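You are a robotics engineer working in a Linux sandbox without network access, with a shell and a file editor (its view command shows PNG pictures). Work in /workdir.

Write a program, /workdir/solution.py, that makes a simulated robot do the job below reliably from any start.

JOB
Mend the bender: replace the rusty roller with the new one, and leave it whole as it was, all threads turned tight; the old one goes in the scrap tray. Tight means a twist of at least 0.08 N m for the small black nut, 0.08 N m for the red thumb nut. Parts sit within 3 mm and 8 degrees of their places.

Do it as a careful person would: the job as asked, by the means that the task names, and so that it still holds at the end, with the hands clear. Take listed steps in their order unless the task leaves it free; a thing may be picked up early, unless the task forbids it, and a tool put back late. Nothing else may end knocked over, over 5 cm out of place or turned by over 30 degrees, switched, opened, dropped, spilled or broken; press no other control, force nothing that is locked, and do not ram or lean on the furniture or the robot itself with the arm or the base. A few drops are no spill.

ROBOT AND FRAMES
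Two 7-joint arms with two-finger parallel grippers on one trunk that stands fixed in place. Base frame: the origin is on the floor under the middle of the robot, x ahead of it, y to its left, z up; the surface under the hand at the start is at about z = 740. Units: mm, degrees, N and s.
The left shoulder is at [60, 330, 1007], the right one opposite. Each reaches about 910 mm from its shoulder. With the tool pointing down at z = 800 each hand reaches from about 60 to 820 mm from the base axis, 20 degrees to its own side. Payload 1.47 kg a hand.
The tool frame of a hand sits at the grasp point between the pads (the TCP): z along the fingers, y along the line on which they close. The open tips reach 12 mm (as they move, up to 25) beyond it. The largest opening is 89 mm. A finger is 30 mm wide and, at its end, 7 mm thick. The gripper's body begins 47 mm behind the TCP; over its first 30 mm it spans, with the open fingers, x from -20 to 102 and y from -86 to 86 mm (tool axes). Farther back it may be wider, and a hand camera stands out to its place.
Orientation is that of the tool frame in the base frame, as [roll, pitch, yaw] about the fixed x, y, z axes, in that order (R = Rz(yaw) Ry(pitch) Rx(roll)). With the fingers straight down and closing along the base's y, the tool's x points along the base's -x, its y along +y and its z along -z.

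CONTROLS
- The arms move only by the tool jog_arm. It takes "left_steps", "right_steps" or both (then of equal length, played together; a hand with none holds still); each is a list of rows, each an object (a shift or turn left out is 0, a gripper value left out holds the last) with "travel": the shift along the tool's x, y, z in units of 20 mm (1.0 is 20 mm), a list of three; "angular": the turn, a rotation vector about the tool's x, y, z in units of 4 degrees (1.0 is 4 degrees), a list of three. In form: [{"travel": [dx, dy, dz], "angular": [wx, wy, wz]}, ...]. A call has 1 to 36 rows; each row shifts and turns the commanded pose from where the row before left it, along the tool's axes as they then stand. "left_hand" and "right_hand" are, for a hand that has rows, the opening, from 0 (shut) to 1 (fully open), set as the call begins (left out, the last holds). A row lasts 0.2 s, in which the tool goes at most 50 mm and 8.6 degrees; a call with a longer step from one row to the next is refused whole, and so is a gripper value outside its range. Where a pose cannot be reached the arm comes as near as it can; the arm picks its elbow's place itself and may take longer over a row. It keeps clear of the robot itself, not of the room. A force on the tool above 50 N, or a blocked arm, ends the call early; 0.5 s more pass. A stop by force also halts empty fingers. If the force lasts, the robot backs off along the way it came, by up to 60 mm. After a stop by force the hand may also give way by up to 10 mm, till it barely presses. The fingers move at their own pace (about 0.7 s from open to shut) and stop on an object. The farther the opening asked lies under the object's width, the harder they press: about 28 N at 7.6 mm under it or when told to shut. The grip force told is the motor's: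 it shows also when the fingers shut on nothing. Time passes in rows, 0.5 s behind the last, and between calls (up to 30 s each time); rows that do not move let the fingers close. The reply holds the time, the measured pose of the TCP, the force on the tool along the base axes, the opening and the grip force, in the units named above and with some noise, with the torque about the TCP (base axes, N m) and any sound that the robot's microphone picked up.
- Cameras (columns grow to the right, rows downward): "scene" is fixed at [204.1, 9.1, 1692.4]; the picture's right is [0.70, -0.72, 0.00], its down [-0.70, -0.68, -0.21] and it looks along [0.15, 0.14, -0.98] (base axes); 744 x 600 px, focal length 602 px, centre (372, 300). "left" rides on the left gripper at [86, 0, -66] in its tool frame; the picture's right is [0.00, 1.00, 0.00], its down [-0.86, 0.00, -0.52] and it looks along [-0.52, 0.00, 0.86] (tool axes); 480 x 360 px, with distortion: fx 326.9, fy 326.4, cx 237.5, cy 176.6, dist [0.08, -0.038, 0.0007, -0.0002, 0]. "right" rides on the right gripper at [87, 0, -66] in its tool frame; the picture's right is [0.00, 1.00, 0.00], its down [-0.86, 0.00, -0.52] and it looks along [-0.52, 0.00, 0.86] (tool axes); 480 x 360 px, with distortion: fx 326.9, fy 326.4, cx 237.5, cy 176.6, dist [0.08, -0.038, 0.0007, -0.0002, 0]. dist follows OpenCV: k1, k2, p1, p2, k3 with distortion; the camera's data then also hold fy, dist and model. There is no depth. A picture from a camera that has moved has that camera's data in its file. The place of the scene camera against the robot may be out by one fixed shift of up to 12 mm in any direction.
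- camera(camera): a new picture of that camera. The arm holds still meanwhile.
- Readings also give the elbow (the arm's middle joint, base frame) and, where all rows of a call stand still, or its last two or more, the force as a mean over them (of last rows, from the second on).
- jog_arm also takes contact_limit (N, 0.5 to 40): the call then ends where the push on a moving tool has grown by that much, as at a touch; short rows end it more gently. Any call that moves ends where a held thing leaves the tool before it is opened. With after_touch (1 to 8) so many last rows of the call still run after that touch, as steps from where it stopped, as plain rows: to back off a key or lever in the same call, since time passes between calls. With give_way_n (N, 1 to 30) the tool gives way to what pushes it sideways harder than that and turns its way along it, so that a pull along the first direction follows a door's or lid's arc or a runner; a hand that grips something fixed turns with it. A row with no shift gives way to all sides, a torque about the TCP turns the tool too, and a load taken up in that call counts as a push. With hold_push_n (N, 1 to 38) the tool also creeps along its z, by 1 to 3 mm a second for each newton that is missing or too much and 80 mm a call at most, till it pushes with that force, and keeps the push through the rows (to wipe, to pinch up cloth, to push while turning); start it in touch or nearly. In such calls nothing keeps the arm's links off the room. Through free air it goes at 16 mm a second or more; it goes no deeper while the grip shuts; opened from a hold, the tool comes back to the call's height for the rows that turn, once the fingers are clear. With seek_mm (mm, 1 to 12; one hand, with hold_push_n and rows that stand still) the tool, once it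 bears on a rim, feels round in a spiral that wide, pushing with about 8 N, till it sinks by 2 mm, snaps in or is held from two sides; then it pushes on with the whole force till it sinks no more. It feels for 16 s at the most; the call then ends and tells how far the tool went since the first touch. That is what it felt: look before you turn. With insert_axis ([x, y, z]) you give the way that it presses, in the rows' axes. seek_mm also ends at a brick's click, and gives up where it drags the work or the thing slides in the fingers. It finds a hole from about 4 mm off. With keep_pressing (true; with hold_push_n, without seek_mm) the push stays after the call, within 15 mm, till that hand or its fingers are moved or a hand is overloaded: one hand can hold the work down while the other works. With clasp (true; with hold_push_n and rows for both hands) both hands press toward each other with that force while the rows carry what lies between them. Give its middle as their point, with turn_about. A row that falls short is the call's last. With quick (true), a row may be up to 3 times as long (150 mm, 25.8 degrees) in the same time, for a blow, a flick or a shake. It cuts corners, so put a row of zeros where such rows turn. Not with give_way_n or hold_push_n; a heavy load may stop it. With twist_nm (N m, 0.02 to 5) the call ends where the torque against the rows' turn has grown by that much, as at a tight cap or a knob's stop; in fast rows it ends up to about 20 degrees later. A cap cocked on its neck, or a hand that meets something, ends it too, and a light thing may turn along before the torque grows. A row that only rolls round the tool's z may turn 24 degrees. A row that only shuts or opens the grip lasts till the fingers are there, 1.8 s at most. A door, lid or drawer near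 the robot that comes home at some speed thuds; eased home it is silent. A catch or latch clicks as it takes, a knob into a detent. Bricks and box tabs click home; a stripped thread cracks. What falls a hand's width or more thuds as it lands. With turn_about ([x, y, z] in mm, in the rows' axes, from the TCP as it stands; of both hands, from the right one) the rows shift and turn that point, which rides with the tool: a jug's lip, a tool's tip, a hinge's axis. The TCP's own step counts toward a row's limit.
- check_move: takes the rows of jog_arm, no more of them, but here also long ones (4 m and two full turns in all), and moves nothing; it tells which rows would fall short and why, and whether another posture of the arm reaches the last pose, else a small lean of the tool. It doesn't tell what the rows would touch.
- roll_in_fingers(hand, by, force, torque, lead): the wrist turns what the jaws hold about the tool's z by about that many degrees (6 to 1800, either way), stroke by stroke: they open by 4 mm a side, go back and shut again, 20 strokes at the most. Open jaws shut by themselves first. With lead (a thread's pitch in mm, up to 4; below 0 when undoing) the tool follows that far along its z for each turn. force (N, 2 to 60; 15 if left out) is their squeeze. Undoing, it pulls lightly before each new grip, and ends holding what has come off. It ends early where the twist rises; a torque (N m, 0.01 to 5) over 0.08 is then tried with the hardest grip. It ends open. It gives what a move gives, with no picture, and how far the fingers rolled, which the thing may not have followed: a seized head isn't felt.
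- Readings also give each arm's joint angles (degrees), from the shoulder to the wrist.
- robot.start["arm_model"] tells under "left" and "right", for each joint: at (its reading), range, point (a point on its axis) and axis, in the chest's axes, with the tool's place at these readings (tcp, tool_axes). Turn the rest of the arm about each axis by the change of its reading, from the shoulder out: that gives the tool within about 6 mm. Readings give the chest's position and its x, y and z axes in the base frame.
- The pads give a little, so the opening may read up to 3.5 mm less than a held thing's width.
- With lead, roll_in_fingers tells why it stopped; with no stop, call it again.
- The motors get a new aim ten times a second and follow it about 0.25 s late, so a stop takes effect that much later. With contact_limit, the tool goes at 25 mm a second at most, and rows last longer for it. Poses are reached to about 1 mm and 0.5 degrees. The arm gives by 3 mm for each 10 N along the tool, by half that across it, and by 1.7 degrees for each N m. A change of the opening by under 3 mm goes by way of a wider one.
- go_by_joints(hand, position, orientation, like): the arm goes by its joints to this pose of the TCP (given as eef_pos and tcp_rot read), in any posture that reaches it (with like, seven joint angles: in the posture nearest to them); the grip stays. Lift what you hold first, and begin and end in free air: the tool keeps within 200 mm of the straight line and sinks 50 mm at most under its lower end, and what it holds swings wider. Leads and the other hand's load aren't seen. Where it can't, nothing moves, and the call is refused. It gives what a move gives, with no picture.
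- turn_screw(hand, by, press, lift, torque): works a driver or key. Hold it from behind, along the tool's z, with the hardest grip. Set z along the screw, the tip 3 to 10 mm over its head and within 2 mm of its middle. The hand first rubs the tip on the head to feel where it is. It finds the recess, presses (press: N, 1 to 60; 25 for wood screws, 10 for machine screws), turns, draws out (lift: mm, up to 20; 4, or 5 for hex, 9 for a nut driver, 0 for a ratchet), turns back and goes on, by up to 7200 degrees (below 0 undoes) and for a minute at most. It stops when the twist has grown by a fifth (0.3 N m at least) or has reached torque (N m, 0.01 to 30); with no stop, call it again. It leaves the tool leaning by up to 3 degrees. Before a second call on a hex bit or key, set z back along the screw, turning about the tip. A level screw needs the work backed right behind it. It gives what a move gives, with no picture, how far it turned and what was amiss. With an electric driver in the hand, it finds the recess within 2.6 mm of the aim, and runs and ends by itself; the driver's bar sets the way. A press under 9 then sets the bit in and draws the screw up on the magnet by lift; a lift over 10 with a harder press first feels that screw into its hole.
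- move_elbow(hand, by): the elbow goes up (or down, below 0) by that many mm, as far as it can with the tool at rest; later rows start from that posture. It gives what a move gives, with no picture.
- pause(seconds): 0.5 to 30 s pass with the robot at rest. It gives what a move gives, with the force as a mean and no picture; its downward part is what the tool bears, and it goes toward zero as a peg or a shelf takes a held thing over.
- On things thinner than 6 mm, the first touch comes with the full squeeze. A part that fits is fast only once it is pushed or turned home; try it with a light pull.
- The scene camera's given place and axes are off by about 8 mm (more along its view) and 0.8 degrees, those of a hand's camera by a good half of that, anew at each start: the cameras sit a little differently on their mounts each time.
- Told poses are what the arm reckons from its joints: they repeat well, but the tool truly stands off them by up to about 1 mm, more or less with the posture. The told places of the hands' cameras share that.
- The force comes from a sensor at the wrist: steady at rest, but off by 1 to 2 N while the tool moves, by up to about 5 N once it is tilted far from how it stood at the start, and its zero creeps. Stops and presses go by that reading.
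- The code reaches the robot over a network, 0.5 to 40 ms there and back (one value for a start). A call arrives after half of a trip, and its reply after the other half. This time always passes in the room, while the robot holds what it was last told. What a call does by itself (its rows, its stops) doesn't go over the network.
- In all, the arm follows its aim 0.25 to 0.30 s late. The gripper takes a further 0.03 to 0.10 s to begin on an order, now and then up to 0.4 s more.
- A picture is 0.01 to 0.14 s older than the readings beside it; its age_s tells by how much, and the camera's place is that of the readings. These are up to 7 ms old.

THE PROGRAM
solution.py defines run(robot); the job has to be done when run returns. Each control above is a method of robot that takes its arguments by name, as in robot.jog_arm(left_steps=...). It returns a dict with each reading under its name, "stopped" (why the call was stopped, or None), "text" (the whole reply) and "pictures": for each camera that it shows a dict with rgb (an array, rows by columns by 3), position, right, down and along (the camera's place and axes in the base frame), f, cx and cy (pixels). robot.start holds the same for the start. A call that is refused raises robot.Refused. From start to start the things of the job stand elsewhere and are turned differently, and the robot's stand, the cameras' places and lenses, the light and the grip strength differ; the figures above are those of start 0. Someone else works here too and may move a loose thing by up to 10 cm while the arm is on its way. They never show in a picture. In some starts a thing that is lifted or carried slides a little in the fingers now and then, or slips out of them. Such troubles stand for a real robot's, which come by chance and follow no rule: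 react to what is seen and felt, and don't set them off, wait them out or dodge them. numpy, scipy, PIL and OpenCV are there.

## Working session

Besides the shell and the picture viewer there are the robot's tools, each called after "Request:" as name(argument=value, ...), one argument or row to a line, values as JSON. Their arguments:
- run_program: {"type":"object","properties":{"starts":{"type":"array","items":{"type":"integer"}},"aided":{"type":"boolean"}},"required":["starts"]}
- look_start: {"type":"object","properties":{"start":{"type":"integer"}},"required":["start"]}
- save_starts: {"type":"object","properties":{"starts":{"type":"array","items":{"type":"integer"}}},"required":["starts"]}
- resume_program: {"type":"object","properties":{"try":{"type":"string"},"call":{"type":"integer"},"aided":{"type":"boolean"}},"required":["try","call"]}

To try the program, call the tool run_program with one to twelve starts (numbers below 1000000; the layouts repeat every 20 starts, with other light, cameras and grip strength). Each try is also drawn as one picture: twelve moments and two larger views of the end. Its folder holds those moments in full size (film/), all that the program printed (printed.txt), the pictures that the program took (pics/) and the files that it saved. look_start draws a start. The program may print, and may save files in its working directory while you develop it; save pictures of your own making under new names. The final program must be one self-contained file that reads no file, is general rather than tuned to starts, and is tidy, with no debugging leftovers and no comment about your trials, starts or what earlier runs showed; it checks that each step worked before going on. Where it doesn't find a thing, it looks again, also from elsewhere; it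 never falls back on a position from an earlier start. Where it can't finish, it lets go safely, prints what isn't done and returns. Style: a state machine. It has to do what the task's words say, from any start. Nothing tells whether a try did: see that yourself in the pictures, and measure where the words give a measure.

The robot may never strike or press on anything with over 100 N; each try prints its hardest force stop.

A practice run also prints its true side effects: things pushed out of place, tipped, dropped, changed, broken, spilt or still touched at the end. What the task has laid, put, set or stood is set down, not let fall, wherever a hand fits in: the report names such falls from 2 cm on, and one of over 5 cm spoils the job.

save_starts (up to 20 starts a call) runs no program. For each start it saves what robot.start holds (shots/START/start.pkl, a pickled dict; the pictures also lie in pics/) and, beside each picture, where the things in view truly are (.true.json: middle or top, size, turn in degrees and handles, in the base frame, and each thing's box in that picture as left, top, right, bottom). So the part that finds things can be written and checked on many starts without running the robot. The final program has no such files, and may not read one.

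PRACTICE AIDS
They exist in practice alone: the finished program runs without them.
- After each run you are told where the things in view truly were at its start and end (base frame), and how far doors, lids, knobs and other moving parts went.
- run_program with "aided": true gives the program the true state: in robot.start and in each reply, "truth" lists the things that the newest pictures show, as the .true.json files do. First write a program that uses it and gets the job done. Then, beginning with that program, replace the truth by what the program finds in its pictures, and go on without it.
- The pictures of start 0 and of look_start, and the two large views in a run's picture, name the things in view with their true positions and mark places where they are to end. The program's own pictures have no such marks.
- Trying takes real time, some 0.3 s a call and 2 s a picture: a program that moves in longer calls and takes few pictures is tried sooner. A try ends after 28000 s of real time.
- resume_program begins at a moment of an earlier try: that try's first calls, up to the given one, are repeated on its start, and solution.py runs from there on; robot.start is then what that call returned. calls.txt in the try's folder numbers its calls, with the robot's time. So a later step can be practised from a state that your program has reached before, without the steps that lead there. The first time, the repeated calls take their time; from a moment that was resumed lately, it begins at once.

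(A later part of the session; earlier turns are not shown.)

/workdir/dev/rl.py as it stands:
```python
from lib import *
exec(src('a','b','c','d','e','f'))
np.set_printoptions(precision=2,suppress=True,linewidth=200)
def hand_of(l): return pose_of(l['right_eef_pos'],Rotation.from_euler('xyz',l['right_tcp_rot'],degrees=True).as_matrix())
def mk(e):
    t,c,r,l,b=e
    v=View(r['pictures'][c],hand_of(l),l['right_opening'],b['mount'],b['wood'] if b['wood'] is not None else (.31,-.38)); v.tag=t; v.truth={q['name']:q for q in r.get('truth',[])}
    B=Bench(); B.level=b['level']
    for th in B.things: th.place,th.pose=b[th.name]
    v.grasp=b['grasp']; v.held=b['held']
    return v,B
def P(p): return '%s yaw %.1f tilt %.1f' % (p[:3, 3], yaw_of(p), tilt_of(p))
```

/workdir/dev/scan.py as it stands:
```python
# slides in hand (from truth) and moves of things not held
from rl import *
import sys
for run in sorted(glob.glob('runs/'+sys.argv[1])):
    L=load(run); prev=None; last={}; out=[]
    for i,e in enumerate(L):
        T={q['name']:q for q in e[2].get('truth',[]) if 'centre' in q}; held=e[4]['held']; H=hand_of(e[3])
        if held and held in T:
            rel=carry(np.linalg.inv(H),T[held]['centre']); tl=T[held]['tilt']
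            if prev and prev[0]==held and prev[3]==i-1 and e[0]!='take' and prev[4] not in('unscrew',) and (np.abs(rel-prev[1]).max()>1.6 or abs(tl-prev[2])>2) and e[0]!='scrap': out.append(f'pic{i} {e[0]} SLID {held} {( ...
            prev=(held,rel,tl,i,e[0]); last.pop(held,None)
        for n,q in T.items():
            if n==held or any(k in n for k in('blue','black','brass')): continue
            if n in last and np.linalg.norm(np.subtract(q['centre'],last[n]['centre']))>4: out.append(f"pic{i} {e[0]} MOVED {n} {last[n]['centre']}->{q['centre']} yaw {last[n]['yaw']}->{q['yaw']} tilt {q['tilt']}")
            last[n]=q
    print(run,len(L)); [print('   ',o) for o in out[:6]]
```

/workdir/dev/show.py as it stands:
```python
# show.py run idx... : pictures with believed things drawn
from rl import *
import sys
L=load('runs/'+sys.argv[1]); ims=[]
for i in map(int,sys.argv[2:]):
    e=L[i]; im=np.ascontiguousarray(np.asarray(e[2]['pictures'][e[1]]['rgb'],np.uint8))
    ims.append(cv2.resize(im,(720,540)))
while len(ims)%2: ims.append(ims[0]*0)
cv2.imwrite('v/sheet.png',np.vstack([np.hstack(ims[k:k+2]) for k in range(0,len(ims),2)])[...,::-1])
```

Request:
run_program(
  starts=[40,41,42,43,44,45,46,47,48,49,50,51],
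  aided=true,
)

```text
start 40: the program ran to its end; ended at 636 s after 256 calls; force stops 0; side effects: none; picture: runs/023_start40/film.png
truly, at the start (base frame, mm): new roller middle [392.0, -86.0, 758.0], turned -131.0 degrees; brass guide roller middle [426.0, 103.0, 767.0], turned -90.0 degrees; brass guide roller middle [426.0, 37.0, 767.0], turned -90.0 degrees; crank middle [403.0, 35.0, 805.0], turned -90.0 degrees; white spacer middle [403.0, 70.0, 802.0], turned -90.0 degrees; small black nut middle [426.0, 103.0, 779.0], turned -90.0 degrees; small black nut middle [426.0, 37.0, 779.0], turned -90.0 degrees; red thumb nut middle [403.0, 70.0, 813.0], turned -90.0 degrees; rusty roller middle [403.0, 70.0, 778.0], turned -90.0 degrees; scrap top [349.0, 266.0, 744.0], turned -125.0 degrees; scrap tray middle [349.0, 266.0, 754.0], turned -125.0 degrees; pick carton middle [403.0, -240.0, 749.0], turned -82.0 degrees; wax tin middle [323.0, -250.0, 749.0], turned -90.0 degrees; bender leaflet middle [700.0, 191.0, 873.0], turned -84.0 degrees; knob carton middle [483.0, -250.0, 752.0], turned -96.0 degrees; pickup carton middle [568.0, -240.0, 753.0], turned -86.0 degrees
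truly, at the end (base frame, mm): new roller middle [403.0, 70.0, 778.0], turned -90.0 degrees; brass guide roller middle [426.0, 103.0, 767.0], turned -90.0 degrees; brass guide roller middle [426.0, 37.0, 767.0], turned -90.0 degrees; crank middle [403.0, 35.0, 805.0], turned -90.0 degrees; white spacer middle [403.0, 70.0, 802.0], turned 116.0 degrees; small black nut middle [426.0, 103.0, 779.0], turned -90.0 degrees; small black nut middle [426.0, 37.0, 779.0], turned -90.0 degrees; red thumb nut middle [403.0, 70.0, 813.0], turned 0.0 degrees; rusty roller middle [350.0, 266.0, 762.0], turned -116.0 degrees; scrap top [349.0, 266.0, 744.0], turned -125.0 degrees; pick carton middle [403.0, -240.0, 749.0], turned -82.0 degrees; wax tin middle [323.0, -250.0, 749.0], turned -90.0 degrees; knob carton middle [483.0, -250.0, 752.0], turned -96.0 degrees; scrap tray middle [349.0, 266.0, 754.0], turned -125.0 degrees; pickup carton middle [568.0, -240.0, 753.0], turned -86.0 degrees
truly, parts that move: blue card box inner wall turns from 90 (shut) to 0 (open) degrees: 0 at the start, 0 to 0 on the way, 0 at the end; blue card box wall top turns from 90 (shut) to 0 (open) degrees: 0 at the start, 0 to 0 on the way, 0 at the end; blue card box front wall turns from 90 (shut) to 0 (open) degrees: -0 at the start, -0 to -0 on the way, -0 at the end
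The bender is mended and the rusty roller is in the scrap tray.

start 41: the program ran to its end; ended at 634 s after 256 calls; force stops 0; side effects: none; picture: runs/023_start41/film.png
truly, at the start (base frame, mm): new roller middle [438.0, 119.0, 758.0], turned 168.0 degrees; brass guide roller middle [376.0, 53.0, 767.0], turned -90.0 degrees; brass guide roller middle [376.0, -13.0, 767.0], turned -90.0 degrees; crank middle [353.0, -14.0, 805.0], turned -90.0 degrees; white spacer middle [353.0, 20.0, 802.0], turned -90.0 degrees; small black nut middle [376.0, 53.0, 779.0], turned -90.0 degrees; small black nut middle [376.0, -13.0, 779.0], turned -90.0 degrees; red thumb nut middle [353.0, 20.0, 813.0], turned -90.0 degrees; rusty roller middle [353.0, 20.0, 778.0], turned -90.0 degrees; scrap top [307.0, 247.0, 744.0], turned -60.0 degrees; bender leaflet middle [592.0, 131.0, 873.0], turned -91.0 degrees; scrap tray middle [307.0, 247.0, 754.0], turned -60.0 degrees; pick carton middle [353.0, -290.0, 749.0], turned -82.0 degrees; knob carton middle [433.0, -300.0, 752.0], turned -96.0 degrees; pickup carton middle [518.0, -290.0, 753.0], turned -86.0 degrees; wax tin middle [273.0, -300.0, 749.0], turned -90.0 degrees
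truly, at the end (base frame, mm): new roller middle [353.0, 20.0, 778.0], turned -179.0 degrees; brass guide roller middle [376.0, 53.0, 767.0], turned -90.0 degrees; brass guide roller middle [376.0, -13.0, 767.0], turned -90.0 degrees; crank middle [354.0, -14.0, 805.0], turned -90.0 degrees; white spacer middle [353.0, 20.0, 802.0], turned 111.0 degrees; small black nut middle [376.0, 53.0, 779.0], turned -90.0 degrees; small black nut middle [376.0, -13.0, 779.0], turned -90.0 degrees; red thumb nut middle [353.0, 20.0, 813.0], turned -60.0 degrees; rusty roller middle [307.0, 248.0, 762.0], turned -113.0 degrees; scrap top [307.0, 247.0, 744.0], turned -60.0 degrees; pick carton middle [353.0, -290.0, 749.0], turned -82.0 degrees; wax tin middle [273.0, -300.0, 749.0], turned -90.0 degrees; knob carton middle [433.0, -300.0, 752.0], turned -96.0 degrees; bender leaflet middle [592.0, 131.0, 873.0], turned -91.0 degrees; pickup carton middle [518.0, -290.0, 753.0], turned -86.0 degrees
truly, parts that move: blue card box inner wall turns from 90 (shut) to 0 (open) degrees: 0 at the start, 0 to 0 on the way, 0 at the end
The bender is mended and the rusty roller is in the scrap tray.

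start 42: the program ran to its end; ended at 648 s after 250 calls; force stops 0; side effects: none; picture: runs/023_start42/film.png
truly, at the start (base frame, mm): new roller middle [536.0, -17.0, 758.0], turned 98.0 degrees; brass guide roller middle [426.0, 103.0, 767.0], turned -90.0 degrees; brass guide roller middle [426.0, 37.0, 767.0], turned -90.0 degrees; crank middle [403.0, 35.0, 805.0], turned -90.0 degrees; white spacer middle [403.0, 70.0, 802.0], turned -90.0 degrees; small black nut middle [426.0, 103.0, 779.0], turned -90.0 degrees; small black nut middle [426.0, 37.0, 779.0], turned -90.0 degrees; red thumb nut middle [403.0, 70.0, 813.0], turned -90.0 degrees; rusty roller middle [403.0, 70.0, 778.0], turned -90.0 degrees; scrap top [329.0, 254.0, 744.0], turned -68.0 degrees; pick carton middle [403.0, -240.0, 749.0], turned -82.0 degrees; knob carton middle [483.0, -250.0, 752.0], turned -96.0 degrees; pickup carton middle [568.0, -240.0, 753.0], turned -86.0 degrees; scrap tray middle [329.0, 254.0, 754.0], turned -68.0 degrees; blue card box inner wall middle [453.0, -371.0, 741.0], turned to 0.0 degrees (shut 90.0, open 0.0); blue card box wall top middle [453.0, -400.0, 741.0], turned to 0.0 degrees (shut 90.0, open 0.0)
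truly, at the end (base frame, mm): new roller middle [403.0, 70.0, 778.0], turned 90.0 degrees; brass guide roller middle [426.0, 103.0, 767.0], turned -90.0 degrees; brass guide roller middle [426.0, 37.0, 767.0], turned -90.0 degrees; crank middle [403.0, 35.0, 805.0], turned -90.0 degrees; white spacer middle [403.0, 70.0, 802.0], turned 110.0 degrees; small black nut middle [426.0, 103.0, 779.0], turned -90.0 degrees; small black nut middle [426.0, 37.0, 779.0], turned -90.0 degrees; red thumb nut middle [403.0, 70.0, 813.0], turned -91.0 degrees; rusty roller middle [329.0, 254.0, 762.0], turned -114.0 degrees; scrap top [329.0, 254.0, 744.0], turned -68.0 degrees; pick carton middle [403.0, -240.0, 749.0], turned -82.0 degrees; wax tin middle [323.0, -250.0, 749.0], turned -90.0 degrees; knob carton middle [483.0, -250.0, 752.0], turned -96.0 degrees; scrap tray middle [329.0, 254.0, 754.0], turned -68.0 degrees; pickup carton middle [568.0, -240.0, 753.0], turned -86.0 degrees
truly, parts that move: blue card box inner wall turns from 90 (shut) to 0 (open) degrees: 0 at the start, 0 to 0 on the way, 0 at the end; blue card box wall top turns from 90 (shut) to 0 (open) degrees: 0 at the start, 0 to 0 on the way, 0 at the end; blue card box front wall turns from 90 (shut) to 0 (open) degrees: -0 at the start, -0 to -0 on the way, -0 at the end
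The bender is mended and the rusty roller is in the scrap tray.

start 43: the program ran to its end; ended at 651 s after 265 calls; force stops 0; side effects: none; picture: runs/023_start43/film.png
truly, at the start (base frame, mm): new roller middle [255.0, -102.0, 758.0], turned 53.0 degrees; brass guide roller middle [376.0, 153.0, 767.0], turned -90.0 degrees; brass guide roller middle [376.0, 87.0, 767.0], turned -90.0 degrees; crank middle [353.0, 86.0, 805.0], turned -90.0 degrees; small black nut middle [376.0, 153.0, 779.0], turned -90.0 degrees; small black nut middle [376.0, 87.0, 779.0], turned -90.0 degrees; red thumb nut middle [353.0, 120.0, 813.0], turned -90.0 degrees; rusty roller middle [353.0, 120.0, 778.0], turned -90.0 degrees; scrap top [353.0, 367.0, 744.0], turned -73.0 degrees; bender leaflet middle [655.0, 228.0, 873.0], turned -92.0 degrees; scrap tray middle [353.0, 367.0, 754.0], turned -73.0 degrees; pickup carton middle [518.0, -190.0, 753.0], turned -86.0 degrees; knob carton middle [433.0, -200.0, 752.0], turned -96.0 degrees; pick carton middle [353.0, -190.0, 749.0], turned -82.0 degrees; wax tin middle [273.0, -200.0, 749.0], turned -90.0 degrees
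truly, at the end (base frame, mm): new roller middle [353.0, 120.0, 778.0], turned 91.0 degrees; brass guide roller middle [376.0, 153.0, 767.0], turned -90.0 degrees; brass guide roller middle [376.0, 87.0, 767.0], turned -90.0 degrees; crank middle [354.0, 86.0, 805.0], turned -89.0 degrees; small black nut middle [376.0, 153.0, 779.0], turned -90.0 degrees; small black nut middle [376.0, 87.0, 779.0], turned -90.0 degrees; red thumb nut middle [353.0, 120.0, 813.0], turned 0.0 degrees; rusty roller middle [353.0, 367.0, 762.0], turned -113.0 degrees; scrap top [353.0, 367.0, 744.0], turned -73.0 degrees; pick carton middle [353.0, -190.0, 749.0], turned -82.0 degrees; wax tin middle [273.0, -200.0, 749.0], turned -90.0 degrees; knob carton middle [433.0, -200.0, 752.0], turned -96.0 degrees; pickup carton middle [518.0, -190.0, 753.0], turned -86.0 degrees
truly, parts that move: blue card box inner wall turns from 90 (shut) to 0 (open) degrees: 0 at the start, 0 to 0 on the way, 0 at the end; blue card box right front ear turns from 90 (shut) to 0 (open) degrees: -0 at the start, -0 to -0 on the way, -0 at the end; blue card box wall top turns from 90 (shut) to 0 (open) degrees: 0 at the start, 0 to 0 on the way, 0 at the end; blue card box front wall turns from 90 (shut) to 0 (open) degrees: -0 at the start, -0 to -0 on the way, -0 at the end
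tighten_guides: the arm fell short
The bender is mended and the rusty roller is in the scrap tray.

start 44: the program ran to its end; ended at 652 s after 262 calls; force stops 0; side effects: none; picture: runs/023_start44/film.png
truly, at the start (base frame, mm): new roller middle [409.0, -29.0, 758.0], turned 178.0 degrees; brass guide roller middle [426.0, 153.0, 767.0], turned -90.0 degrees; brass guide roller middle [426.0, 87.0, 767.0], turned -90.0 degrees; crank middle [403.0, 86.0, 805.0], turned -90.0 degrees; white spacer middle [403.0, 120.0, 802.0], turned -90.0 degrees; small black nut middle [426.0, 153.0, 779.0], turned -90.0 degrees; small black nut middle [426.0, 87.0, 779.0], turned -90.0 degrees; red thumb nut middle [403.0, 120.0, 813.0], turned -90.0 degrees; rusty roller middle [403.0, 120.0, 778.0], turned -90.0 degrees; scrap top [457.0, 304.0, 744.0], turned -108.0 degrees; knob carton middle [483.0, -200.0, 752.0], turned -96.0 degrees; pick carton middle [403.0, -190.0, 749.0], turned -82.0 degrees; pickup carton middle [568.0, -190.0, 753.0], turned -86.0 degrees; scrap tray middle [457.0, 304.0, 754.0], turned -108.0 degrees; blue card box inner wall middle [453.0, -321.0, 741.0], turned to 0.0 degrees (shut 90.0, open 0.0); bender leaflet middle [709.0, 162.0, 873.0], turned -76.0 degrees
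truly, at the end (base frame, mm): new roller middle [403.0, 120.0, 778.0], turned -180.0 degrees; brass guide roller middle [426.0, 153.0, 767.0], turned -90.0 degrees; brass guide roller middle [426.0, 87.0, 767.0], turned -90.0 degrees; crank middle [403.0, 86.0, 805.0], turned -90.0 degrees; white spacer middle [403.0, 120.0, 802.0], turned 106.0 degrees; small black nut middle [426.0, 153.0, 779.0], turned -90.0 degrees; small black nut middle [426.0, 87.0, 779.0], turned -90.0 degrees; red thumb nut middle [403.0, 120.0, 813.0], turned -61.0 degrees; rusty roller middle [456.0, 303.0, 762.0], turned -122.0 degrees; scrap top [457.0, 304.0, 744.0], turned -108.0 degrees; pick carton middle [403.0, -190.0, 749.0], turned -82.0 degrees; wax tin middle [323.0, -200.0, 749.0], turned -90.0 degrees; knob carton middle [483.0, -200.0, 752.0], turned -96.0 degrees; pickup carton middle [568.0, -190.0, 753.0], turned -86.0 degrees; scrap tray middle [457.0, 304.0, 754.0], turned -108.0 degrees
truly, parts that move: blue card box inner wall turns from 90 (shut) to 0 (open) degrees: 0 at the start, 0 to 0 on the way, 0 at the end; blue card box wall top turns from 90 (shut) to 0 (open) degrees: 0 at the start, 0 to 0 on the way, 0 at the end
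The bender is mended and the rusty roller is in the scrap tray.

start 45: the program ran to its end; ended at 653 s after 253 calls; force stops 0; side effects: none; picture: runs/023_start45/film.png
truly, at the start (base frame, mm): new roller middle [322.0, -108.0, 758.0], turned 178.0 degrees; brass guide roller middle [376.0, 53.0, 767.0], turned -90.0 degrees; brass guide roller middle [376.0, -13.0, 767.0], turned -90.0 degrees; crank middle [353.0, -15.0, 805.0], turned -90.0 degrees; white spacer middle [353.0, 20.0, 802.0], turned -90.0 degrees; small black nut middle [376.0, 53.0, 779.0], turned -90.0 degrees; small black nut middle [376.0, -13.0, 779.0], turned -90.0 degrees; red thumb nut middle [353.0, 20.0, 813.0], turned -90.0 degrees; rusty roller middle [353.0, 20.0, 778.0], turned -90.0 degrees; scrap top [403.0, 243.0, 744.0], turned -111.0 degrees; scrap tray middle [403.0, 243.0, 754.0], turned -111.0 degrees; bender leaflet middle [638.0, 4.0, 873.0], turned -104.0 degrees; knob carton middle [433.0, -300.0, 752.0], turned -96.0 degrees; pickup carton middle [518.0, -290.0, 753.0], turned -86.0 degrees; pick carton middle [353.0, -290.0, 749.0], turned -82.0 degrees
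truly, at the end (base frame, mm): new roller middle [353.0, 20.0, 778.0], turned -180.0 degrees; brass guide roller middle [376.0, 53.0, 767.0], turned -90.0 degrees; brass guide roller middle [376.0, -13.0, 767.0], turned -90.0 degrees; crank middle [353.0, -14.0, 805.0], turned -90.0 degrees; white spacer middle [353.0, 20.0, 802.0], turned 99.0 degrees; small black nut middle [376.0, 53.0, 779.0], turned -90.0 degrees; small black nut middle [376.0, -13.0, 779.0], turned -90.0 degrees; red thumb nut middle [353.0, 20.0, 813.0], turned -1.0 degrees; rusty roller middle [403.0, 243.0, 762.0], turned -121.0 degrees; scrap top [403.0, 243.0, 744.0], turned -111.0 degrees; pick carton middle [353.0, -290.0, 749.0], turned -82.0 degrees; wax tin middle [273.0, -300.0, 749.0], turned -90.0 degrees; knob carton middle [433.0, -300.0, 752.0], turned -96.0 degrees; bender leaflet middle [638.0, 4.0, 873.0], turned -104.0 degrees; pickup carton middle [518.0, -290.0, 753.0], turned -86.0 degrees
The bender is mended and the rusty roller is in the scrap tray.

start 46: the program ran to its end; ended at 636 s after 256 calls; force stops 0; side effects: none; picture: runs/023_start46/film.png
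truly, at the start (base frame, mm): new roller middle [335.0, -51.0, 758.0], turned -62.0 degrees; brass guide roller middle [376.0, 153.0, 767.0], turned -90.0 degrees; brass guide roller middle [376.0, 87.0, 767.0], turned -90.0 degrees; crank middle [353.0, 86.0, 805.0], turned -90.0 degrees; white spacer middle [353.0, 120.0, 802.0], turned -90.0 degrees; small black nut middle [376.0, 153.0, 779.0], turned -90.0 degrees; small black nut middle [376.0, 87.0, 779.0], turned -90.0 degrees; red thumb nut middle [353.0, 120.0, 813.0], turned -90.0 degrees; rusty roller middle [353.0, 120.0, 778.0], turned -90.0 degrees; scrap top [376.0, 305.0, 744.0], turned -109.0 degrees; pickup carton middle [518.0, -190.0, 753.0], turned -86.0 degrees; knob carton middle [433.0, -200.0, 752.0], turned -96.0 degrees; pick carton middle [353.0, -190.0, 749.0], turned -82.0 degrees; wax tin middle [273.0, -200.0, 749.0], turned -90.0 degrees; scrap tray middle [376.0, 305.0, 754.0], turned -109.0 degrees; bender leaflet middle [660.0, 194.0, 873.0], turned -92.0 degrees
truly, at the end (base frame, mm): new roller middle [353.0, 120.0, 778.0], turned -90.0 degrees; brass guide roller middle [376.0, 153.0, 767.0], turned -90.0 degrees; brass guide roller middle [376.0, 87.0, 767.0], turned -90.0 degrees; crank middle [353.0, 86.0, 805.0], turned -90.0 degrees; white spacer middle [353.0, 120.0, 802.0], turned 93.0 degrees; small black nut middle [376.0, 153.0, 779.0], turned -90.0 degrees; small black nut middle [376.0, 87.0, 779.0], turned -90.0 degrees; red thumb nut middle [353.0, 120.0, 813.0], turned -1.0 degrees; rusty roller middle [375.0, 305.0, 762.0], turned -116.0 degrees; scrap top [376.0, 305.0, 744.0], turned -109.0 degrees; pick carton middle [353.0, -190.0, 749.0], turned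 -82.0 degrees; wax tin middle [273.0, -200.0, 749.0], turned -90.0 degrees; knob carton middle [433.0, -200.0, 752.0], turned -96.0 degrees; scrap tray middle [376.0, 305.0, 754.0], turned -109.0 degrees; pickup carton middle [518.0, -190.0, 753.0], turned -86.0 degrees
truly, parts that move: blue card box inner wall turns from 90 (shut) to 0 (open) degrees: 0 at the start, 0 to 0 on the way, 0 at the end; blue card box wall top turns from 90 (shut) to 0 (open) degrees: 0 at the start, 0 to 0 on the way, 0 at the end
The bender is mended and the rusty roller is in the scrap tray.

start 47: the program ran to its end; ended at 672 s after 272 calls; force stops 0; side effects: none; picture: runs/023_start47/film.png
truly, at the start (base frame, mm): new roller middle [310.0, 130.0, 758.0], turned -6.0 degrees; brass guide roller middle [376.0, 53.0, 767.0], turned -90.0 degrees; brass guide roller middle [376.0, -13.0, 767.0], turned -90.0 degrees; crank middle [353.0, -15.0, 805.0], turned -90.0 degrees; white spacer middle [353.0, 20.0, 802.0], turned -90.0 degrees; small black nut middle [376.0, 53.0, 779.0], turned -90.0 degrees; small black nut middle [376.0, -13.0, 779.0], turned -90.0 degrees; red thumb nut middle [353.0, 20.0, 813.0], turned -90.0 degrees; rusty roller middle [353.0, 20.0, 778.0], turned -90.0 degrees; scrap top [304.0, 251.0, 744.0], turned -124.0 degrees; bender leaflet middle [581.0, 146.0, 873.0], turned -92.0 degrees; knob carton middle [433.0, -300.0, 752.0], turned -96.0 degrees; pickup carton middle [518.0, -290.0, 753.0], turned -86.0 degrees; scrap tray middle [304.0, 251.0, 754.0], turned -124.0 degrees; pick carton middle [353.0, -290.0, 749.0], turned -82.0 degrees; blue card box inner wall middle [403.0, -421.0, 741.0], turned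 to 0.0 degrees (shut 90.0, open 0.0)
truly, at the end (base frame, mm): new roller middle [353.0, 20.0, 778.0], turned 1.0 degrees; brass guide roller middle [376.0, 53.0, 767.0], turned -90.0 degrees; brass guide roller middle [376.0, -13.0, 767.0], turned -90.0 degrees; crank middle [353.0, -15.0, 805.0], turned -90.0 degrees; white spacer middle [353.0, 20.0, 802.0], turned 141.0 degrees; small black nut middle [376.0, 53.0, 779.0], turned -90.0 degrees; small black nut middle [376.0, -13.0, 779.0], turned -90.0 degrees; red thumb nut middle [353.0, 20.0, 813.0], turned -91.0 degrees; rusty roller middle [304.0, 251.0, 762.0], turned -113.0 degrees; scrap top [304.0, 251.0, 744.0], turned -124.0 degrees; pick carton middle [353.0, -290.0, 749.0], turned -82.0 degrees; wax tin middle [273.0, -300.0, 749.0], turned -90.0 degrees; knob carton middle [433.0, -300.0, 752.0], turned -96.0 degrees; bender leaflet middle [581.0, 146.0, 873.0], turned -92.0 degrees; pickup carton middle [518.0, -290.0, 753.0], turned -86.0 degrees
truly, parts that move: blue card box inner wall turns from 90 (shut) to 0 (open) degrees: 0 at the start, 0 to 0 on the way, 0 at the end
The bender is mended and the rusty roller is in the scrap tray.

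start 48: the program ran to its end; ended at 737 s after 322 calls; force stops 0; side effects: none; picture: runs/023_start48/film.png
truly, at the start (base frame, mm): new roller middle [251.0, 5.0, 758.0], turned 173.0 degrees; brass guide roller middle [376.0, 53.0, 767.0], turned -90.0 degrees; brass guide roller middle [376.0, -13.0, 767.0], turned -90.0 degrees; crank middle [353.0, -14.0, 805.0], turned -90.0 degrees; white spacer middle [353.0, 20.0, 802.0], turned -90.0 degrees; small black nut middle [376.0, 53.0, 779.0], turned -90.0 degrees; small black nut middle [376.0, -13.0, 779.0], turned -90.0 degrees; red thumb nut middle [353.0, 20.0, 813.0], turned -90.0 degrees; rusty roller middle [353.0, 20.0, 778.0], turned -90.0 degrees; scrap top [380.0, 206.0, 744.0], turned -101.0 degrees; bender leaflet middle [654.0, 21.0, 873.0], turned -87.0 degrees; pickup carton middle [518.0, -290.0, 753.0], turned -86.0 degrees; knob carton middle [433.0, -300.0, 752.0], turned -96.0 degrees; pick carton middle [353.0, -290.0, 749.0], turned -82.0 degrees; scrap tray middle [380.0, 206.0, 754.0], turned -101.0 degrees; wax tin middle [273.0, -300.0, 749.0], turned -90.0 degrees
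truly, at the end (base frame, mm): new roller middle [353.0, 20.0, 778.0], turned -180.0 degrees; brass guide roller middle [376.0, 53.0, 767.0], turned -90.0 degrees; brass guide roller middle [376.0, -13.0, 767.0], turned -90.0 degrees; crank middle [353.0, -14.0, 805.0], turned -90.0 degrees; white spacer middle [353.0, 20.0, 802.0], turned 135.0 degrees; small black nut middle [376.0, 53.0, 779.0], turned -90.0 degrees; small black nut middle [376.0, -13.0, 779.0], turned -90.0 degrees; red thumb nut middle [353.0, 20.0, 813.0], turned -91.0 degrees; rusty roller middle [380.0, 207.0, 762.0], turned -121.0 degrees; scrap top [380.0, 206.0, 744.0], turned -101.0 degrees; pick carton middle [353.0, -290.0, 749.0], turned -82.0 degrees; wax tin middle [273.0, -300.0, 749.0], turned -90.0 degrees; knob carton middle [433.0, -300.0, 752.0], turned -96.0 degrees; scrap tray middle [380.0, 206.0, 754.0], turned -101.0 degrees; pickup carton middle [518.0, -290.0, 753.0], turned -86.0 degrees; bender leaflet middle [654.0, 21.0, 873.0], turned -87.0 degrees
take: the fingers did not get round the crank
The bender is mended and the rusty roller is in the scrap tray.

start 49: the program ran to its end; ended at 651 s after 250 calls; force stops 0; side effects: none; picture: runs/023_start49/film.png
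truly, at the start (base frame, mm): new roller middle [333.0, -187.0, 758.0], turned 58.0 degrees; brass guide roller middle [376.0, 53.0, 767.0], turned -90.0 degrees; brass guide roller middle [376.0, -13.0, 767.0], turned -90.0 degrees; crank middle [353.0, -14.0, 805.0], turned -90.0 degrees; white spacer middle [353.0, 20.0, 802.0], turned -90.0 degrees; small black nut middle [376.0, 53.0, 779.0], turned -90.0 degrees; small black nut middle [376.0, -13.0, 779.0], turned -90.0 degrees; red thumb nut middle [353.0, 20.0, 813.0], turned -90.0 degrees; rusty roller middle [353.0, 20.0, 778.0], turned -90.0 degrees; scrap top [307.0, 208.0, 744.0], turned -121.0 degrees; bender leaflet middle [621.0, 116.0, 873.0], turned -91.0 degrees; knob carton middle [433.0, -300.0, 752.0], turned -96.0 degrees; pick carton middle [353.0, -290.0, 749.0], turned -82.0 degrees; scrap tray middle [307.0, 208.0, 754.0], turned -121.0 degrees; pickup carton middle [518.0, -290.0, 753.0], turned -86.0 degrees; wax tin middle [273.0, -300.0, 749.0], turned -90.0 degrees
truly, at the end (base frame, mm): new roller middle [353.0, 20.0, 778.0], turned 90.0 degrees; brass guide roller middle [376.0, 53.0, 767.0], turned -90.0 degrees; brass guide roller middle [376.0, -13.0, 767.0], turned -90.0 degrees; crank middle [353.0, -14.0, 805.0], turned -91.0 degrees; white spacer middle [353.0, 20.0, 802.0], turned -64.0 degrees; small black nut middle [376.0, 53.0, 779.0], turned -90.0 degrees; small black nut middle [376.0, -13.0, 779.0], turned -90.0 degrees; red thumb nut middle [353.0, 20.0, 813.0], turned -2.0 degrees; rusty roller middle [307.0, 208.0, 762.0], turned -114.0 degrees; scrap top [307.0, 208.0, 744.0], turned -121.0 degrees; pick carton middle [353.0, -290.0, 749.0], turned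 -82.0 degrees; wax tin middle [273.0, -300.0, 749.0], turned -90.0 degrees; knob carton middle [433.0, -300.0, 752.0], turned -96.0 degrees; scrap tray middle [307.0, 208.0, 754.0], turned -121.0 degrees; pickup carton middle [518.0, -290.0, 753.0], turned -86.0 degrees
truly, parts that move: blue card box inner wall turns from 90 (shut) to 0 (open) degrees: 0 at the start, 0 to 0 on the way, 0 at the end; blue card box wall top turns from 90 (shut) to 0 (open) degrees: 0 at the start, 0 to 0 on the way, 0 at the end
The bender is mended and the rusty roller is in the scrap tray.

start 50: the program ran to its end; ended at 672 s after 274 calls; force stops 0; side effects: none; picture: runs/023_start50/film.png
truly, at the start (base frame, mm): new roller middle [553.0, 50.0, 758.0], turned -75.0 degrees; brass guide roller middle [476.0, 53.0, 767.0], turned -90.0 degrees; brass guide roller middle [476.0, -13.0, 767.0], turned -90.0 degrees; crank middle [453.0, -15.0, 805.0], turned -90.0 degrees; white spacer middle [453.0, 20.0, 802.0], turned -90.0 degrees; small black nut middle [476.0, 53.0, 779.0], turned -90.0 degrees; small black nut middle [476.0, -13.0, 779.0], turned -90.0 degrees; red thumb nut middle [453.0, 20.0, 813.0], turned -90.0 degrees; rusty roller middle [453.0, 20.0, 778.0], turned -90.0 degrees; scrap top [456.0, 248.0, 744.0], turned -109.0 degrees; scrap tray middle [456.0, 248.0, 754.0], turned -109.0 degrees; bender leaflet middle [719.0, 161.0, 873.0], turned -98.0 degrees; pick carton middle [453.0, -290.0, 749.0], turned -82.0 degrees; knob carton middle [533.0, -300.0, 752.0], turned -96.0 degrees; pickup carton middle [618.0, -290.0, 753.0], turned -86.0 degrees
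truly, at the end (base frame, mm): new roller middle [453.0, 20.0, 778.0], turned -90.0 degrees; brass guide roller middle [476.0, 53.0, 767.0], turned -90.0 degrees; brass guide roller middle [476.0, -13.0, 767.0], turned -90.0 degrees; crank middle [453.0, -15.0, 805.0], turned -90.0 degrees; white spacer middle [453.0, 20.0, 802.0], turned 34.0 degrees; small black nut middle [476.0, 53.0, 779.0], turned -90.0 degrees; small black nut middle [476.0, -13.0, 779.0], turned -90.0 degrees; red thumb nut middle [453.0, 20.0, 813.0], turned -45.0 degrees; rusty roller middle [456.0, 248.0, 762.0], turned -124.0 degrees; scrap top [456.0, 248.0, 744.0], turned -109.0 degrees; pick carton middle [453.0, -290.0, 749.0], turned -82.0 degrees; wax tin middle [373.0, -300.0, 749.0], turned -90.0 degrees; knob carton middle [533.0, -300.0, 752.0], turned -96.0 degrees; pickup carton middle [618.0, -290.0, 753.0], turned -86.0 degrees
The bender is mended and the rusty roller is in the scrap tray.

start 51: the program ran to its end; ended at 644 s after 265 calls; force stops 0; side effects: none; picture: runs/023_start51/film.png
truly, at the start (base frame, mm): new roller middle [483.0, 112.0, 758.0], turned 29.0 degrees; brass guide roller middle [376.0, 53.0, 767.0], turned -90.0 degrees; brass guide roller middle [376.0, -13.0, 767.0], turned -90.0 degrees; crank middle [353.0, -15.0, 805.0], turned -90.0 degrees; white spacer middle [353.0, 20.0, 802.0], turned -90.0 degrees; small black nut middle [376.0, 53.0, 779.0], turned -90.0 degrees; small black nut middle [376.0, -13.0, 779.0], turned -90.0 degrees; red thumb nut middle [353.0, 20.0, 813.0], turned -90.0 degrees; rusty roller middle [353.0, 20.0, 778.0], turned -90.0 degrees; scrap top [360.0, 246.0, 744.0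], turned -82.0 degrees; scrap tray middle [360.0, 246.0, 754.0], turned -82.0 degrees; pick carton middle [353.0, -290.0, 749.0], turned -82.0 degrees; knob carton middle [433.0, -300.0, 752.0], turned -96.0 degrees; bender leaflet middle [668.0, 95.0, 873.0], turned -101.0 degrees; pickup carton middle [518.0, -290.0, 753.0], turned -86.0 degrees
truly, at the end (base frame, mm): new roller middle [353.0, 20.0, 778.0], turned 0.0 degrees; brass guide roller middle [376.0, 53.0, 767.0], turned -90.0 degrees; brass guide roller middle [376.0, -13.0, 767.0], turned -90.0 degrees; crank middle [353.0, -15.0, 805.0], turned -91.0 degrees; white spacer middle [353.0, 20.0, 802.0], turned 23.0 degrees; small black nut middle [376.0, 53.0, 779.0], turned -90.0 degrees; small black nut middle [376.0, -13.0, 779.0], turned -90.0 degrees; red thumb nut middle [353.0, 20.0, 813.0], turned -1.0 degrees; rusty roller middle [360.0, 245.0, 762.0], turned -118.0 degrees; scrap top [360.0, 246.0, 744.0], turned -82.0 degrees; pick carton middle [353.0, -290.0, 749.0], turned -82.0 degrees; wax tin middle [273.0, -300.0, 749.0], turned -90.0 degrees; knob carton middle [433.0, -300.0, 752.0], turned -96.0 degrees; pickup carton middle [518.0, -290.0, 753.0], turned -86.0 degrees
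The bender is mended and the rusty roller is in the scrap tray.
```

```bash
cd /workdir; ls runs | tail -3; grep -n -B14 -A12 '!! tighten' runs/023_start43/out.txt | sed -e "s/'//g" -e 's/  */ /g' | cut -c1-330
```

```text
023_start49
023_start50
023_start51
170- settle scrap tray [352.31 367.17 739.9 ] yaw 17.7 tilt 0.0 q 0.60
171- #129 jog_ 10 t329 [ 348.3 359. 822.2 -112.9 0.2 12.2] F [0.2, 0.3, -1.8] Mz 0.02 op 14.0 J7 2.3 {contact_limit: 4} 
172- TRUTH rusty roller [352.0, 365.0, 788.0] -113.0 tilt 12 [766.0, 810.0]
173- #130 jog_ 17 t333 [ 348.4 359.6 799.8 -112.9 0.2 12.3] F [0.3, 0.6, -0.7] Mz 0.03 op 14.0 J7 2.4 {contact_limit: 2.5} stopped in row 16 (right hand): the force on the tool changed by as much as 
174- TRUTH rusty roller [352.0, 366.0, 766.0] -113.0 tilt 12 [744.0, 787.0]
175- #131 jog_ 1 t334 [ 348.4 359.6 799.9 -112.9 0.2 12.3] F [0.1, 0.2, -0.3] Mz 0.02 op 27.6 J7 2.4 {right_hand: 0.32} 
176- TRUTH rusty roller [353.0, 367.0, 762.0] -113.0 tilt 0 [744.0, 780.0]
177- #132 jog_ 5 t335 [ 348.5 359.3 839.5 -112.9 0.2 12.3] F [0.0, 0.3, -0.5] Mz 0.01 op 27.6 J7 2.2 
178- #133 pic 28
179- settle rusty roller [352.18 367.44 743.9 ] yaw -111.6 tilt 0.0 q 0.55
180- #134 move 0 t336 [ 348.5 359.3 839.3 -112.9 0.2 12.3] F [0.2, 0.2, -0.4] Mz 0.02 op 27.6 J7 2.2 {by: 200} [right hand out of reach, approached as far as the arm can: row 1]
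181-STATE tighten_guides None cpu 13
182- #135 jog_ 1 t338 [ 348.3 359.8 853.8 -112.9 0.2 12.3] F [0.0, 0.5, -0.2] Mz 0.02 op 27.6 J7 2.2 
183- #136 jog_ 10 t339 [347.7 358.5 853.3 -84.6 0. 7.2] F [0.1, 0.0, -0.3] Mz 0.0 op 27.6 J7 -27.8 [right hand out of reach, approached as far as the arm can: row 5 (row 5: the arm is stretched; short by 2.0 mm and 7.0 degrees)]
184:!! tighten_guides: the arm fell short
185-STATE recover None cpu 13
186- #137 jog_ 2 t340 [346.9 357. 859.5 -84.7 -0. 7.1] F [0.1, 0.1, -0.2] Mz 0.01 op 27.6 J7 -27.8 {contact_limit: 10} 
187- #138 jog_ 11 t341 [347. 355.7 868.9 -84.7 -0. 7.1] F [0.2, 0.2, -0.3] Mz 0.01 op 27.6 J7 -27.8 [right hand out of reach, approached as far as the arm can: row 1 (row 1: the arm is stretched; short by 10.0 mm and 0.0 degrees)]
188- #139 jog_ 36 t349 [356.8 205.7 966.1 -84.7 0. 7.2] F [-0.1, 0.3, -0.4] Mz 0.0 op 27.6 J7 -35.8 {contact_limit: 5} 
189- #140 jog_ 36 t357 [ 367.1 55.8 1063.8 -84.7 0. 7.1] F [0.1, 0.0, -0.5] Mz 0.01 op 27.6 J7 -47.6 {contact_limit: 5} 
190- #141 jog_ 18 t361 [ 372.2 -18.1 1113. -84.7 -0.1 7.2] F [0.0, 0.2, -0.1] Mz 0.01 op 27.6 J7 -54.0 {contact_limit: 5} 
191- #142 go_b 0 t362 [ 369.4 -18.8 1111.7 -115.2 -1.5 0.5] F [0.0, 0.0, -0.4] Mz -0.01 op 27.6 J7 -19.7 
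192- #143 move 0 t363 [ 369.2 -18.7 1111.3 -115.1 -1.5 0.5] F [0.3, -0.2, -0.3] Mz 0.0 op 27.6 J7 -19.8 {by: 200} [right hand out of reach, approached as far as the arm can: row 1]
193-STATE tighten_guides None cpu 13
194- #144 jog_ 12 t366 [376. 87.1 825.6 -42.6 0.1 0.1] F [0.0, -0.1, -0.3] Mz 0.0 op 25.6 J7 -79.9 {right_hand: 0.29} 
195- #145 jog_ 7 t368 [376.3 87.5 800.1 -42.7 0.1 0.1] F [0.1, -0.1, -0.2] Mz 0.01 op 25.6 J7 -79.1 {contact_limit: 6} 
196- #146 jog_ 1 t369 [376. 87.1 800. -42.7 0.2 0.1] F [-0.8, -1.2, 0.2] Mz 0.0 op 16.0 J7 -79.0 {right_hand: 0.0} 
```

```bash
cd /workdir; grep -n -B22 -A50 '!! take' runs/023_start48/out.txt | sed -e "s/'//g" -e 's/  */ /g' | cut -c1-200; python3 dev/scan.py 'runs/023*' | tail -30
```

```text
230- #169 pic 33
231- settle crank [466.53 90.22 739.8 ] yaw -44.4 tilt 0.0 q 0.19
232- #170 move 0 t396 [471.7 80.1 810.4 -45.2 0.1 0.1] F [0.1, 0.1, 0.2] Mz 0.0 op 39.7 J7 -81.4 {by: 200} [right hand out of reach, approached as far as the arm can: row 1]
233-STATE search crank cpu 14
234- #171 jog_ 2 t397 [470.9 80.1 889.4 -45.2 0.1 0.2] F [-0.4, -0.5, 0.1] Mz 0.01 op 39.7 J7 -83.1 
235- #172 jog_ 1 t398 [471.3 80.3 889.9 -45.2 0. 0.2] F [0.1, -0.1, 0.2] Mz 0.01 op 88.7 J7 -83.1 {right_hand: 1.0} 
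236- #174 jog_ 21 t404 [ 417.7 94.5 939.5 -180.1 0.1 31.2] F [-0.5, 0.0, 0.4] Mz 0.01 op 88.7 J7 85.7 
237- #175 pic 34
238- #177 jog_ 6 t407 [ 494.9 47.7 841.6 -159.4 0.1 13.9] F [0.0, -0.1, -0.2] Mz 0.01 op 88.7 J7 33.9 
239- #178 pic 35
240- #180 jog_ 15 t410 [501.1 63.8 842.2 -69.2 -0.2 0.1] F [0.0, -0.2, 0.2] Mz 0.01 op 88.7 J7 -57.2 
241- #181 pic 36
242- settle crank [480.53 76.24 739.8 ] yaw -44.7 tilt 0.0 q 0.76
243- settle crank [480.47 75.72 739.8 ] yaw -44.5 tilt 0.0 q 0.71
244- #182 move 0 t412 [501.2 63.6 842.1 -69.3 -0.1 0.1] F [0.0, 0.0, 0.0] Mz 0.0 op 88.7 J7 -62.9 {by: 200} [right hand out of reach, approached as far as the arm can: row 1]
245-STATE take crank cpu 17
246- #184 jog_ 6 t414 [494.9 62.1 810. -44.6 -0.1 0. ] F [-0.2, -0.3, 0.4] Mz 0.01 op 40.0 J7 -84.4 {right_hand: 0.45} 
247- #185 pic 37
248- settle crank [480.94 76.08 739.8 ] yaw -44.6 tilt 0.0 q 0.58
249- #186 jog_ 1 t415 [495.7 61.5 805.4 -44.6 -0.1 0. ] F [0.0, 0.1, 0.2] Mz 0.01 op 40.0 J7 -84.4 
250- #187 jog_ 10 t418 [495.9 62. 768.2 -44.6 -0.1 0. ] F [0.0, 0.2, 0.5] Mz 0.0 op 40.0 J7 -83.3 {contact_limit: 5} stopped in row 10 (right hand): the force on the tool changed by as much as 
251- #188 jog_ 1 t419 [495.8 61.9 768.2 -44.6 -0.1 0. ] F [-0.2, 0.0, 0.7] Mz 0.01 op 40.0 J7 -83.3 {right_hand: 0.45} 
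252:!! take: the fingers did not get round the crank
253-STATE recover crank cpu 17
254- #189 jog_ 23 t424 [494.9 62. 860.5 -44.6 -0.2 0. ] F [-0.1, 0.0, -0.2] Mz 0.0 op 40.0 J7 -85.5 {contact_limit: 10} 
255- #190 jog_ 11 t427 [ 494.7 62.6 1073.9 -44.6 -0.1 0. ] F [0.0, -0.2, -0.1] Mz 0.0 op 40.0 J7 -87.9 
256- #191 go_b 0 t429 [ 369.1 -19. 1111.9 -115.1 -1.6 0.6] F [-0.6, -0.6, 0.3] Mz 0.0 op 40.0 J7 -20.2 
257- #192 move 0 t430 [ 369. -18.6 1111.9 -115.1 -1.4 0.3] F [-0.2, 0.1, 0.1] Mz 0.0 op 40.0 J7 -20.2 {by: 200} [right hand out of reach, approached as far as the arm can: row 1]
258-STATE search crank cpu 17
259- #193 jog_ 1 t431 [ 369. -18.6 1111.8 -115.1 -1.4 0.3] F [-0.2, -0.2, 0.1] Mz 0.0 op 88.7 J7 -20.2 {right_hand: 1.0} 
260- #195 jog_ 12 t434 [ 443. 76.2 939.5 -180. 0.3 31.3] F [-0.2, -0.1, 0.4] Mz 0.01 op 88.7 J7 84.1 
261- #196 pic 38
262- #198 jog_ 6 t437 [ 495.1 48.2 842. -159.4 -0.1 13.8] F [-0.1, -0.1, 0.1] Mz 0.01 op 88.7 J7 40.1 
263- #199 pic 39
264- #201 jog_ 15 t441 [501.5 63.5 841.5 -69.2 -0.1 0.1] F [-0.1, -0.3, 0.1] Mz 0.0 op 88.7 J7 -51.1 
265- #202 pic 40
266- settle crank [480.48 76.4 739.8 ] yaw -44.7 tilt 0.0 q 0.71
267- settle crank [480.68 75.74 739.8 ] yaw -44.5 tilt 0.0 q 0.71
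268- #203 move 0 t443 [501.3 63.3 841.2 -69.2 -0.1 0.1] F [0.1, -0.1, 0.0] Mz -0.01 op 88.7 J7 -59.5 {by: 200} [right hand out of reach, approached as far as the arm can: row 1]
269-STATE take crank cpu 19
270- #205 jog_ 21 t448 [ 501.1 63.8 841.7 -224.6 0.1 15.2] F [0.2, -0.1, 0.0] Mz 0.01 op 88.7 J7 98.3 
271- #206 jog_ 3 t449 [ 496.2 60.2 813.7 -224.8 0.1 15.2] F [-0.5, 0.0, 0.2] Mz 0.04 op 39.7 J7 99.6 {right_hand: 0.45} 
272- #207 pic 41
273- settle crank [480.51 76.47 739.8 ] yaw -44.5 tilt 0.0 q 0.61
274- #208 jog_ 1 t450 [ 496.3 60.6 808.3 -224.8 0.1 15.2] F [-0.2, 0.1, 0.3] Mz 0.02 op 39.7 J7 99.7 
275- #209 jog_ 10 t453 [ 496.4 61. 769.2 -224.8 0.1 15.2] F [-0.2, -0.1, 0.3] Mz 0.02 op 39.7 J7 100.8 {contact_limit: 5} 
276- #210 jog_ 1 t454 [ 496.4 61. 769.1 -224.8 0.1 15.2] F [-0.1, -0.1, 0.3] Mz 0.02 op 26.0 J7 100.8 {right_hand: 0.0} 
277- #211 pic 42
278- seen_in_hand crank [-29.44 0.25 22.36] (was [-29.09 0. 22.46]) q 0.52
279-STATE lift crank cpu 20
280- #212 jog_ 3 t455 [ 496.4 60.6 781.3 -224.8 0.1 15.2] F [-0.3, -0.1, -0.5] Mz 0.02 op 26.0 J7 100.4 {contact_limit: 15} 
281- TRUTH crank [504.0, 53.0, 773.0] -45.0 tilt 0 [752.0, 793.0]
282-STATE put_aside crank cpu 20
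283- #214 jog_ 2 t456 [ 496. 60.4 815.4 -224.8 0.1 15.2] F [-0.2, -0.2, -0.9] Mz 0.01 op 26.0 J7 99.5 
284- TRUTH crank [504.0, 53.0, 807.0] -45.0 tilt 0 [786.0, 827.0]
285- #215 jog_ 2 t457 [ 474.5 78.1 815. -225.4 0. 15.6] F [0.2, 0.0, -0.2] Mz 0.01 op 26.0 J7 103.1 
286- TRUTH crank [483.0, 70.0, 806.0] -45.0 tilt 0 [786.0, 827.0]
287- #216 jog_ 3 t458 [ 473.5 78.7 799.5 -225.3 0. 15.5] F [-0.3, -0.3, -0.3] Mz 0.03 op 26.0 J7 103.6 
288- TRUTH crank [482.0, 70.0, 791.0] -45.0 tilt 0 [770.0, 812.0]
289- #217 pic 43
290- #218 jog_ 22 t463 [ 474.2 78.7 769.1 -225.3 0. 15.5] F [-0.2, -0.2, 0.6] Mz 0.03 op 26.0 J7 104.3 {contact_limit: 2.5} stopped in row 21 (right hand): the force on the tool changed by as much as 
291- TRUTH crank [482.0, 71.0, 761.0] -45.0 tilt 0 [740.0, 781.0]
292- #219 jog_ 1 t464 [ 474.2 78.6 769.1 -225.3 0. 15.5] F [-0.3, 0.1, 0.4] Mz 0.01 op 40.0 J7 104.3 {right_hand: 0.45} 
293- #220 jog_ 5 t466 [ 474. 78.2 809.2 -225.3 0. 15.5] F [-0.1, 0.0, 0.3] Mz 0.02 op 40.0 J7 103.2 
294- #221 pic 44
295- settle crank [458.69 94.1 739.8 ] yaw -45.0 tilt 0.0 q 0.58
296- #222 move 0 t467 [ 474. 78.1 809.1 -225.3 0. 15.5] F [-0.1, 0.0, 0.2] Mz 0.01 op 40.0 J7 103.2 {by: 200} [right hand out of reach, approached as far as the arm can: row 1]
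297-STATE take crank cpu 20
298- #224 jog_ 1 t468 [ 473.8 78.3 813.3 -225.3 0. 15.5] F [-0.4, -0.2, 0.1] Mz 0.02 op 40.0 J7 103.1 
299- #225 jog_ 25 t473 [472.7 80.5 812.9 -44.8 0.1 0.2] F [-0.6, 0.0, 0.0] Mz 0.0 op 40.0 J7 -75.5 
300- #226 jog_ 3 t475 [472.9 80.2 810.9 -45. 0.1 0.2] F [-0.7, -0.3, -0.1] Mz -0.01 op 40.0 J7 -75.4 {right_hand: 0.45} 
301- #227 pic 45
302- settle crank [458.59 94.43 739.8 ] yaw -45.3 tilt 0.0 q 0.63
```

```bash
cd /workdir; grep -n "TRUTH" runs/023_start48/out.txt | sed -e "s/'//g" -e 's/  */ /g' | awk '{k=$3" "$4; last[k]=$0} NR<400 && $1+0<252 {keep[k]=$0} END{for(k in keep) print keep[k]}'; sed -n 215,232p runs/023_start48/out.txt | sed -e "s/'//g" -e 's/  */ /g' | cut -c1-170; python3 dev/show.py 023_start48 33 36 37 41; grep "^18[78]\|^ *18[78]" runs/023_start48/calls.txt | cut -c1-300
```

```text
128: TRUTH crank [354.0, -15.0, 851.0] -90.0 tilt 4 [827.0, 875.0]
138: TRUTH crank [481.0, 71.0, 760.0] -45.0 tilt 0 [740.0, 781.0]
217: TRUTH new roller [353.0, 20.0, 778.0] -180.0 tilt 0 [760.0, 796.0]
229: TRUTH crank [505.0, 53.0, 760.0] -45.0 tilt 0 [740.0, 781.0]
136: TRUTH crank [482.0, 70.0, 764.0] -45.0 tilt 4 [740.0, 788.0]
110: TRUTH white spacer [472.0, -14.0, 745.0] 61.0 tilt 0 [740.0, 750.0]
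168: TRUTH rusty roller [380.0, 207.0, 762.0] -121.0 tilt 0 [744.0, 780.0]
81: TRUTH red thumb nut [472.0, 21.0, 747.0] -90.0 tilt 1 [740.0, 753.0]
 TRUTH new roller [353.0, 20.0, 785.0] -180.0 tilt 0 [767.0, 803.0]
 #160 jog_ 6 t387 [353.1 19.4 812.4 -90. 0.1 0.1] F [-0.8, -1.2, 2.7] Mz 0.02 op 13.9 J7 -36.2 {give_way_n: 1, contact_limit: 7} 
 TRUTH new roller [353.0, 20.0, 778.0] -180.0 tilt 0 [760.0, 796.0]
STATE leave_on_post new roller cpu 14
 #161 jog_ 1 t388 [353. 19.4 812.4 -90. 0. 0.1] F [-0.1, -0.3, 0.1] Mz 0.01 op 27.6 J7 -36.1 {right_hand: 0.32} 
 #162 jog_ 5 t390 [353. 20.2 850.4 -90. 0. 0.1] F [-0.2, -0.1, 0.0] Mz 0.0 op 27.6 J7 -37.8 
 #163 pic 32
 look_at_post [353.35 19.45 739.8 ] yaw 0.3 tilt 0.0
 seen_on_post new roller [353.63 19.65 760.28] yaw -89.6 tilt 0.0 q 0.74
 #164 move 0 t391 [353. 20.1 850.3 -90. 0. 0.1] F [-0.2, 0.0, 0.2] Mz 0.0 op 27.6 J7 -37.8 {by: 200} [right hand out of reach, approached as far as the arm can: row 1]
STATE take crank cpu 14
 #166 jog_ 1 t392 [353.1 20.3 858.2 -90. 0. 0.2] F [-0.5, -0.1, 0.1] Mz 0.01 op 27.6 J7 -38.1 
 #167 jog_ 6 t394 [471.5 80.3 857.8 -45.2 0.1 0.2] F [-0.2, 0.2, 0.4] Mz 0.01 op 27.6 J7 -82.7 
 #168 jog_ 4 t395 [471.7 80.1 810.3 -45.2 0.1 0.1] F [-0.2, -0.1, 0.2] Mz 0.01 op 39.7 J7 -81.4 {right_hand: 0.45} 
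 TRUTH crank [505.0, 53.0, 760.0] -45.0 tilt 0 [740.0, 781.0]
 #169 pic 33
 settle crank [466.53 90.22 739.8 ] yaw -44.4 tilt 0.0 q 0.19
 #170 move 0 t396 [471.7 80.1 810.4 -45.2 0.1 0.1] F [0.1, 0.1, 0.2] Mz 0.0 op 39.7 J7 -81.4 {by: 200} [right hand out of reach, approached as far as the arm can: row 1]
187 418.1 s jog_arm
188 418.9 s jog_arm
```

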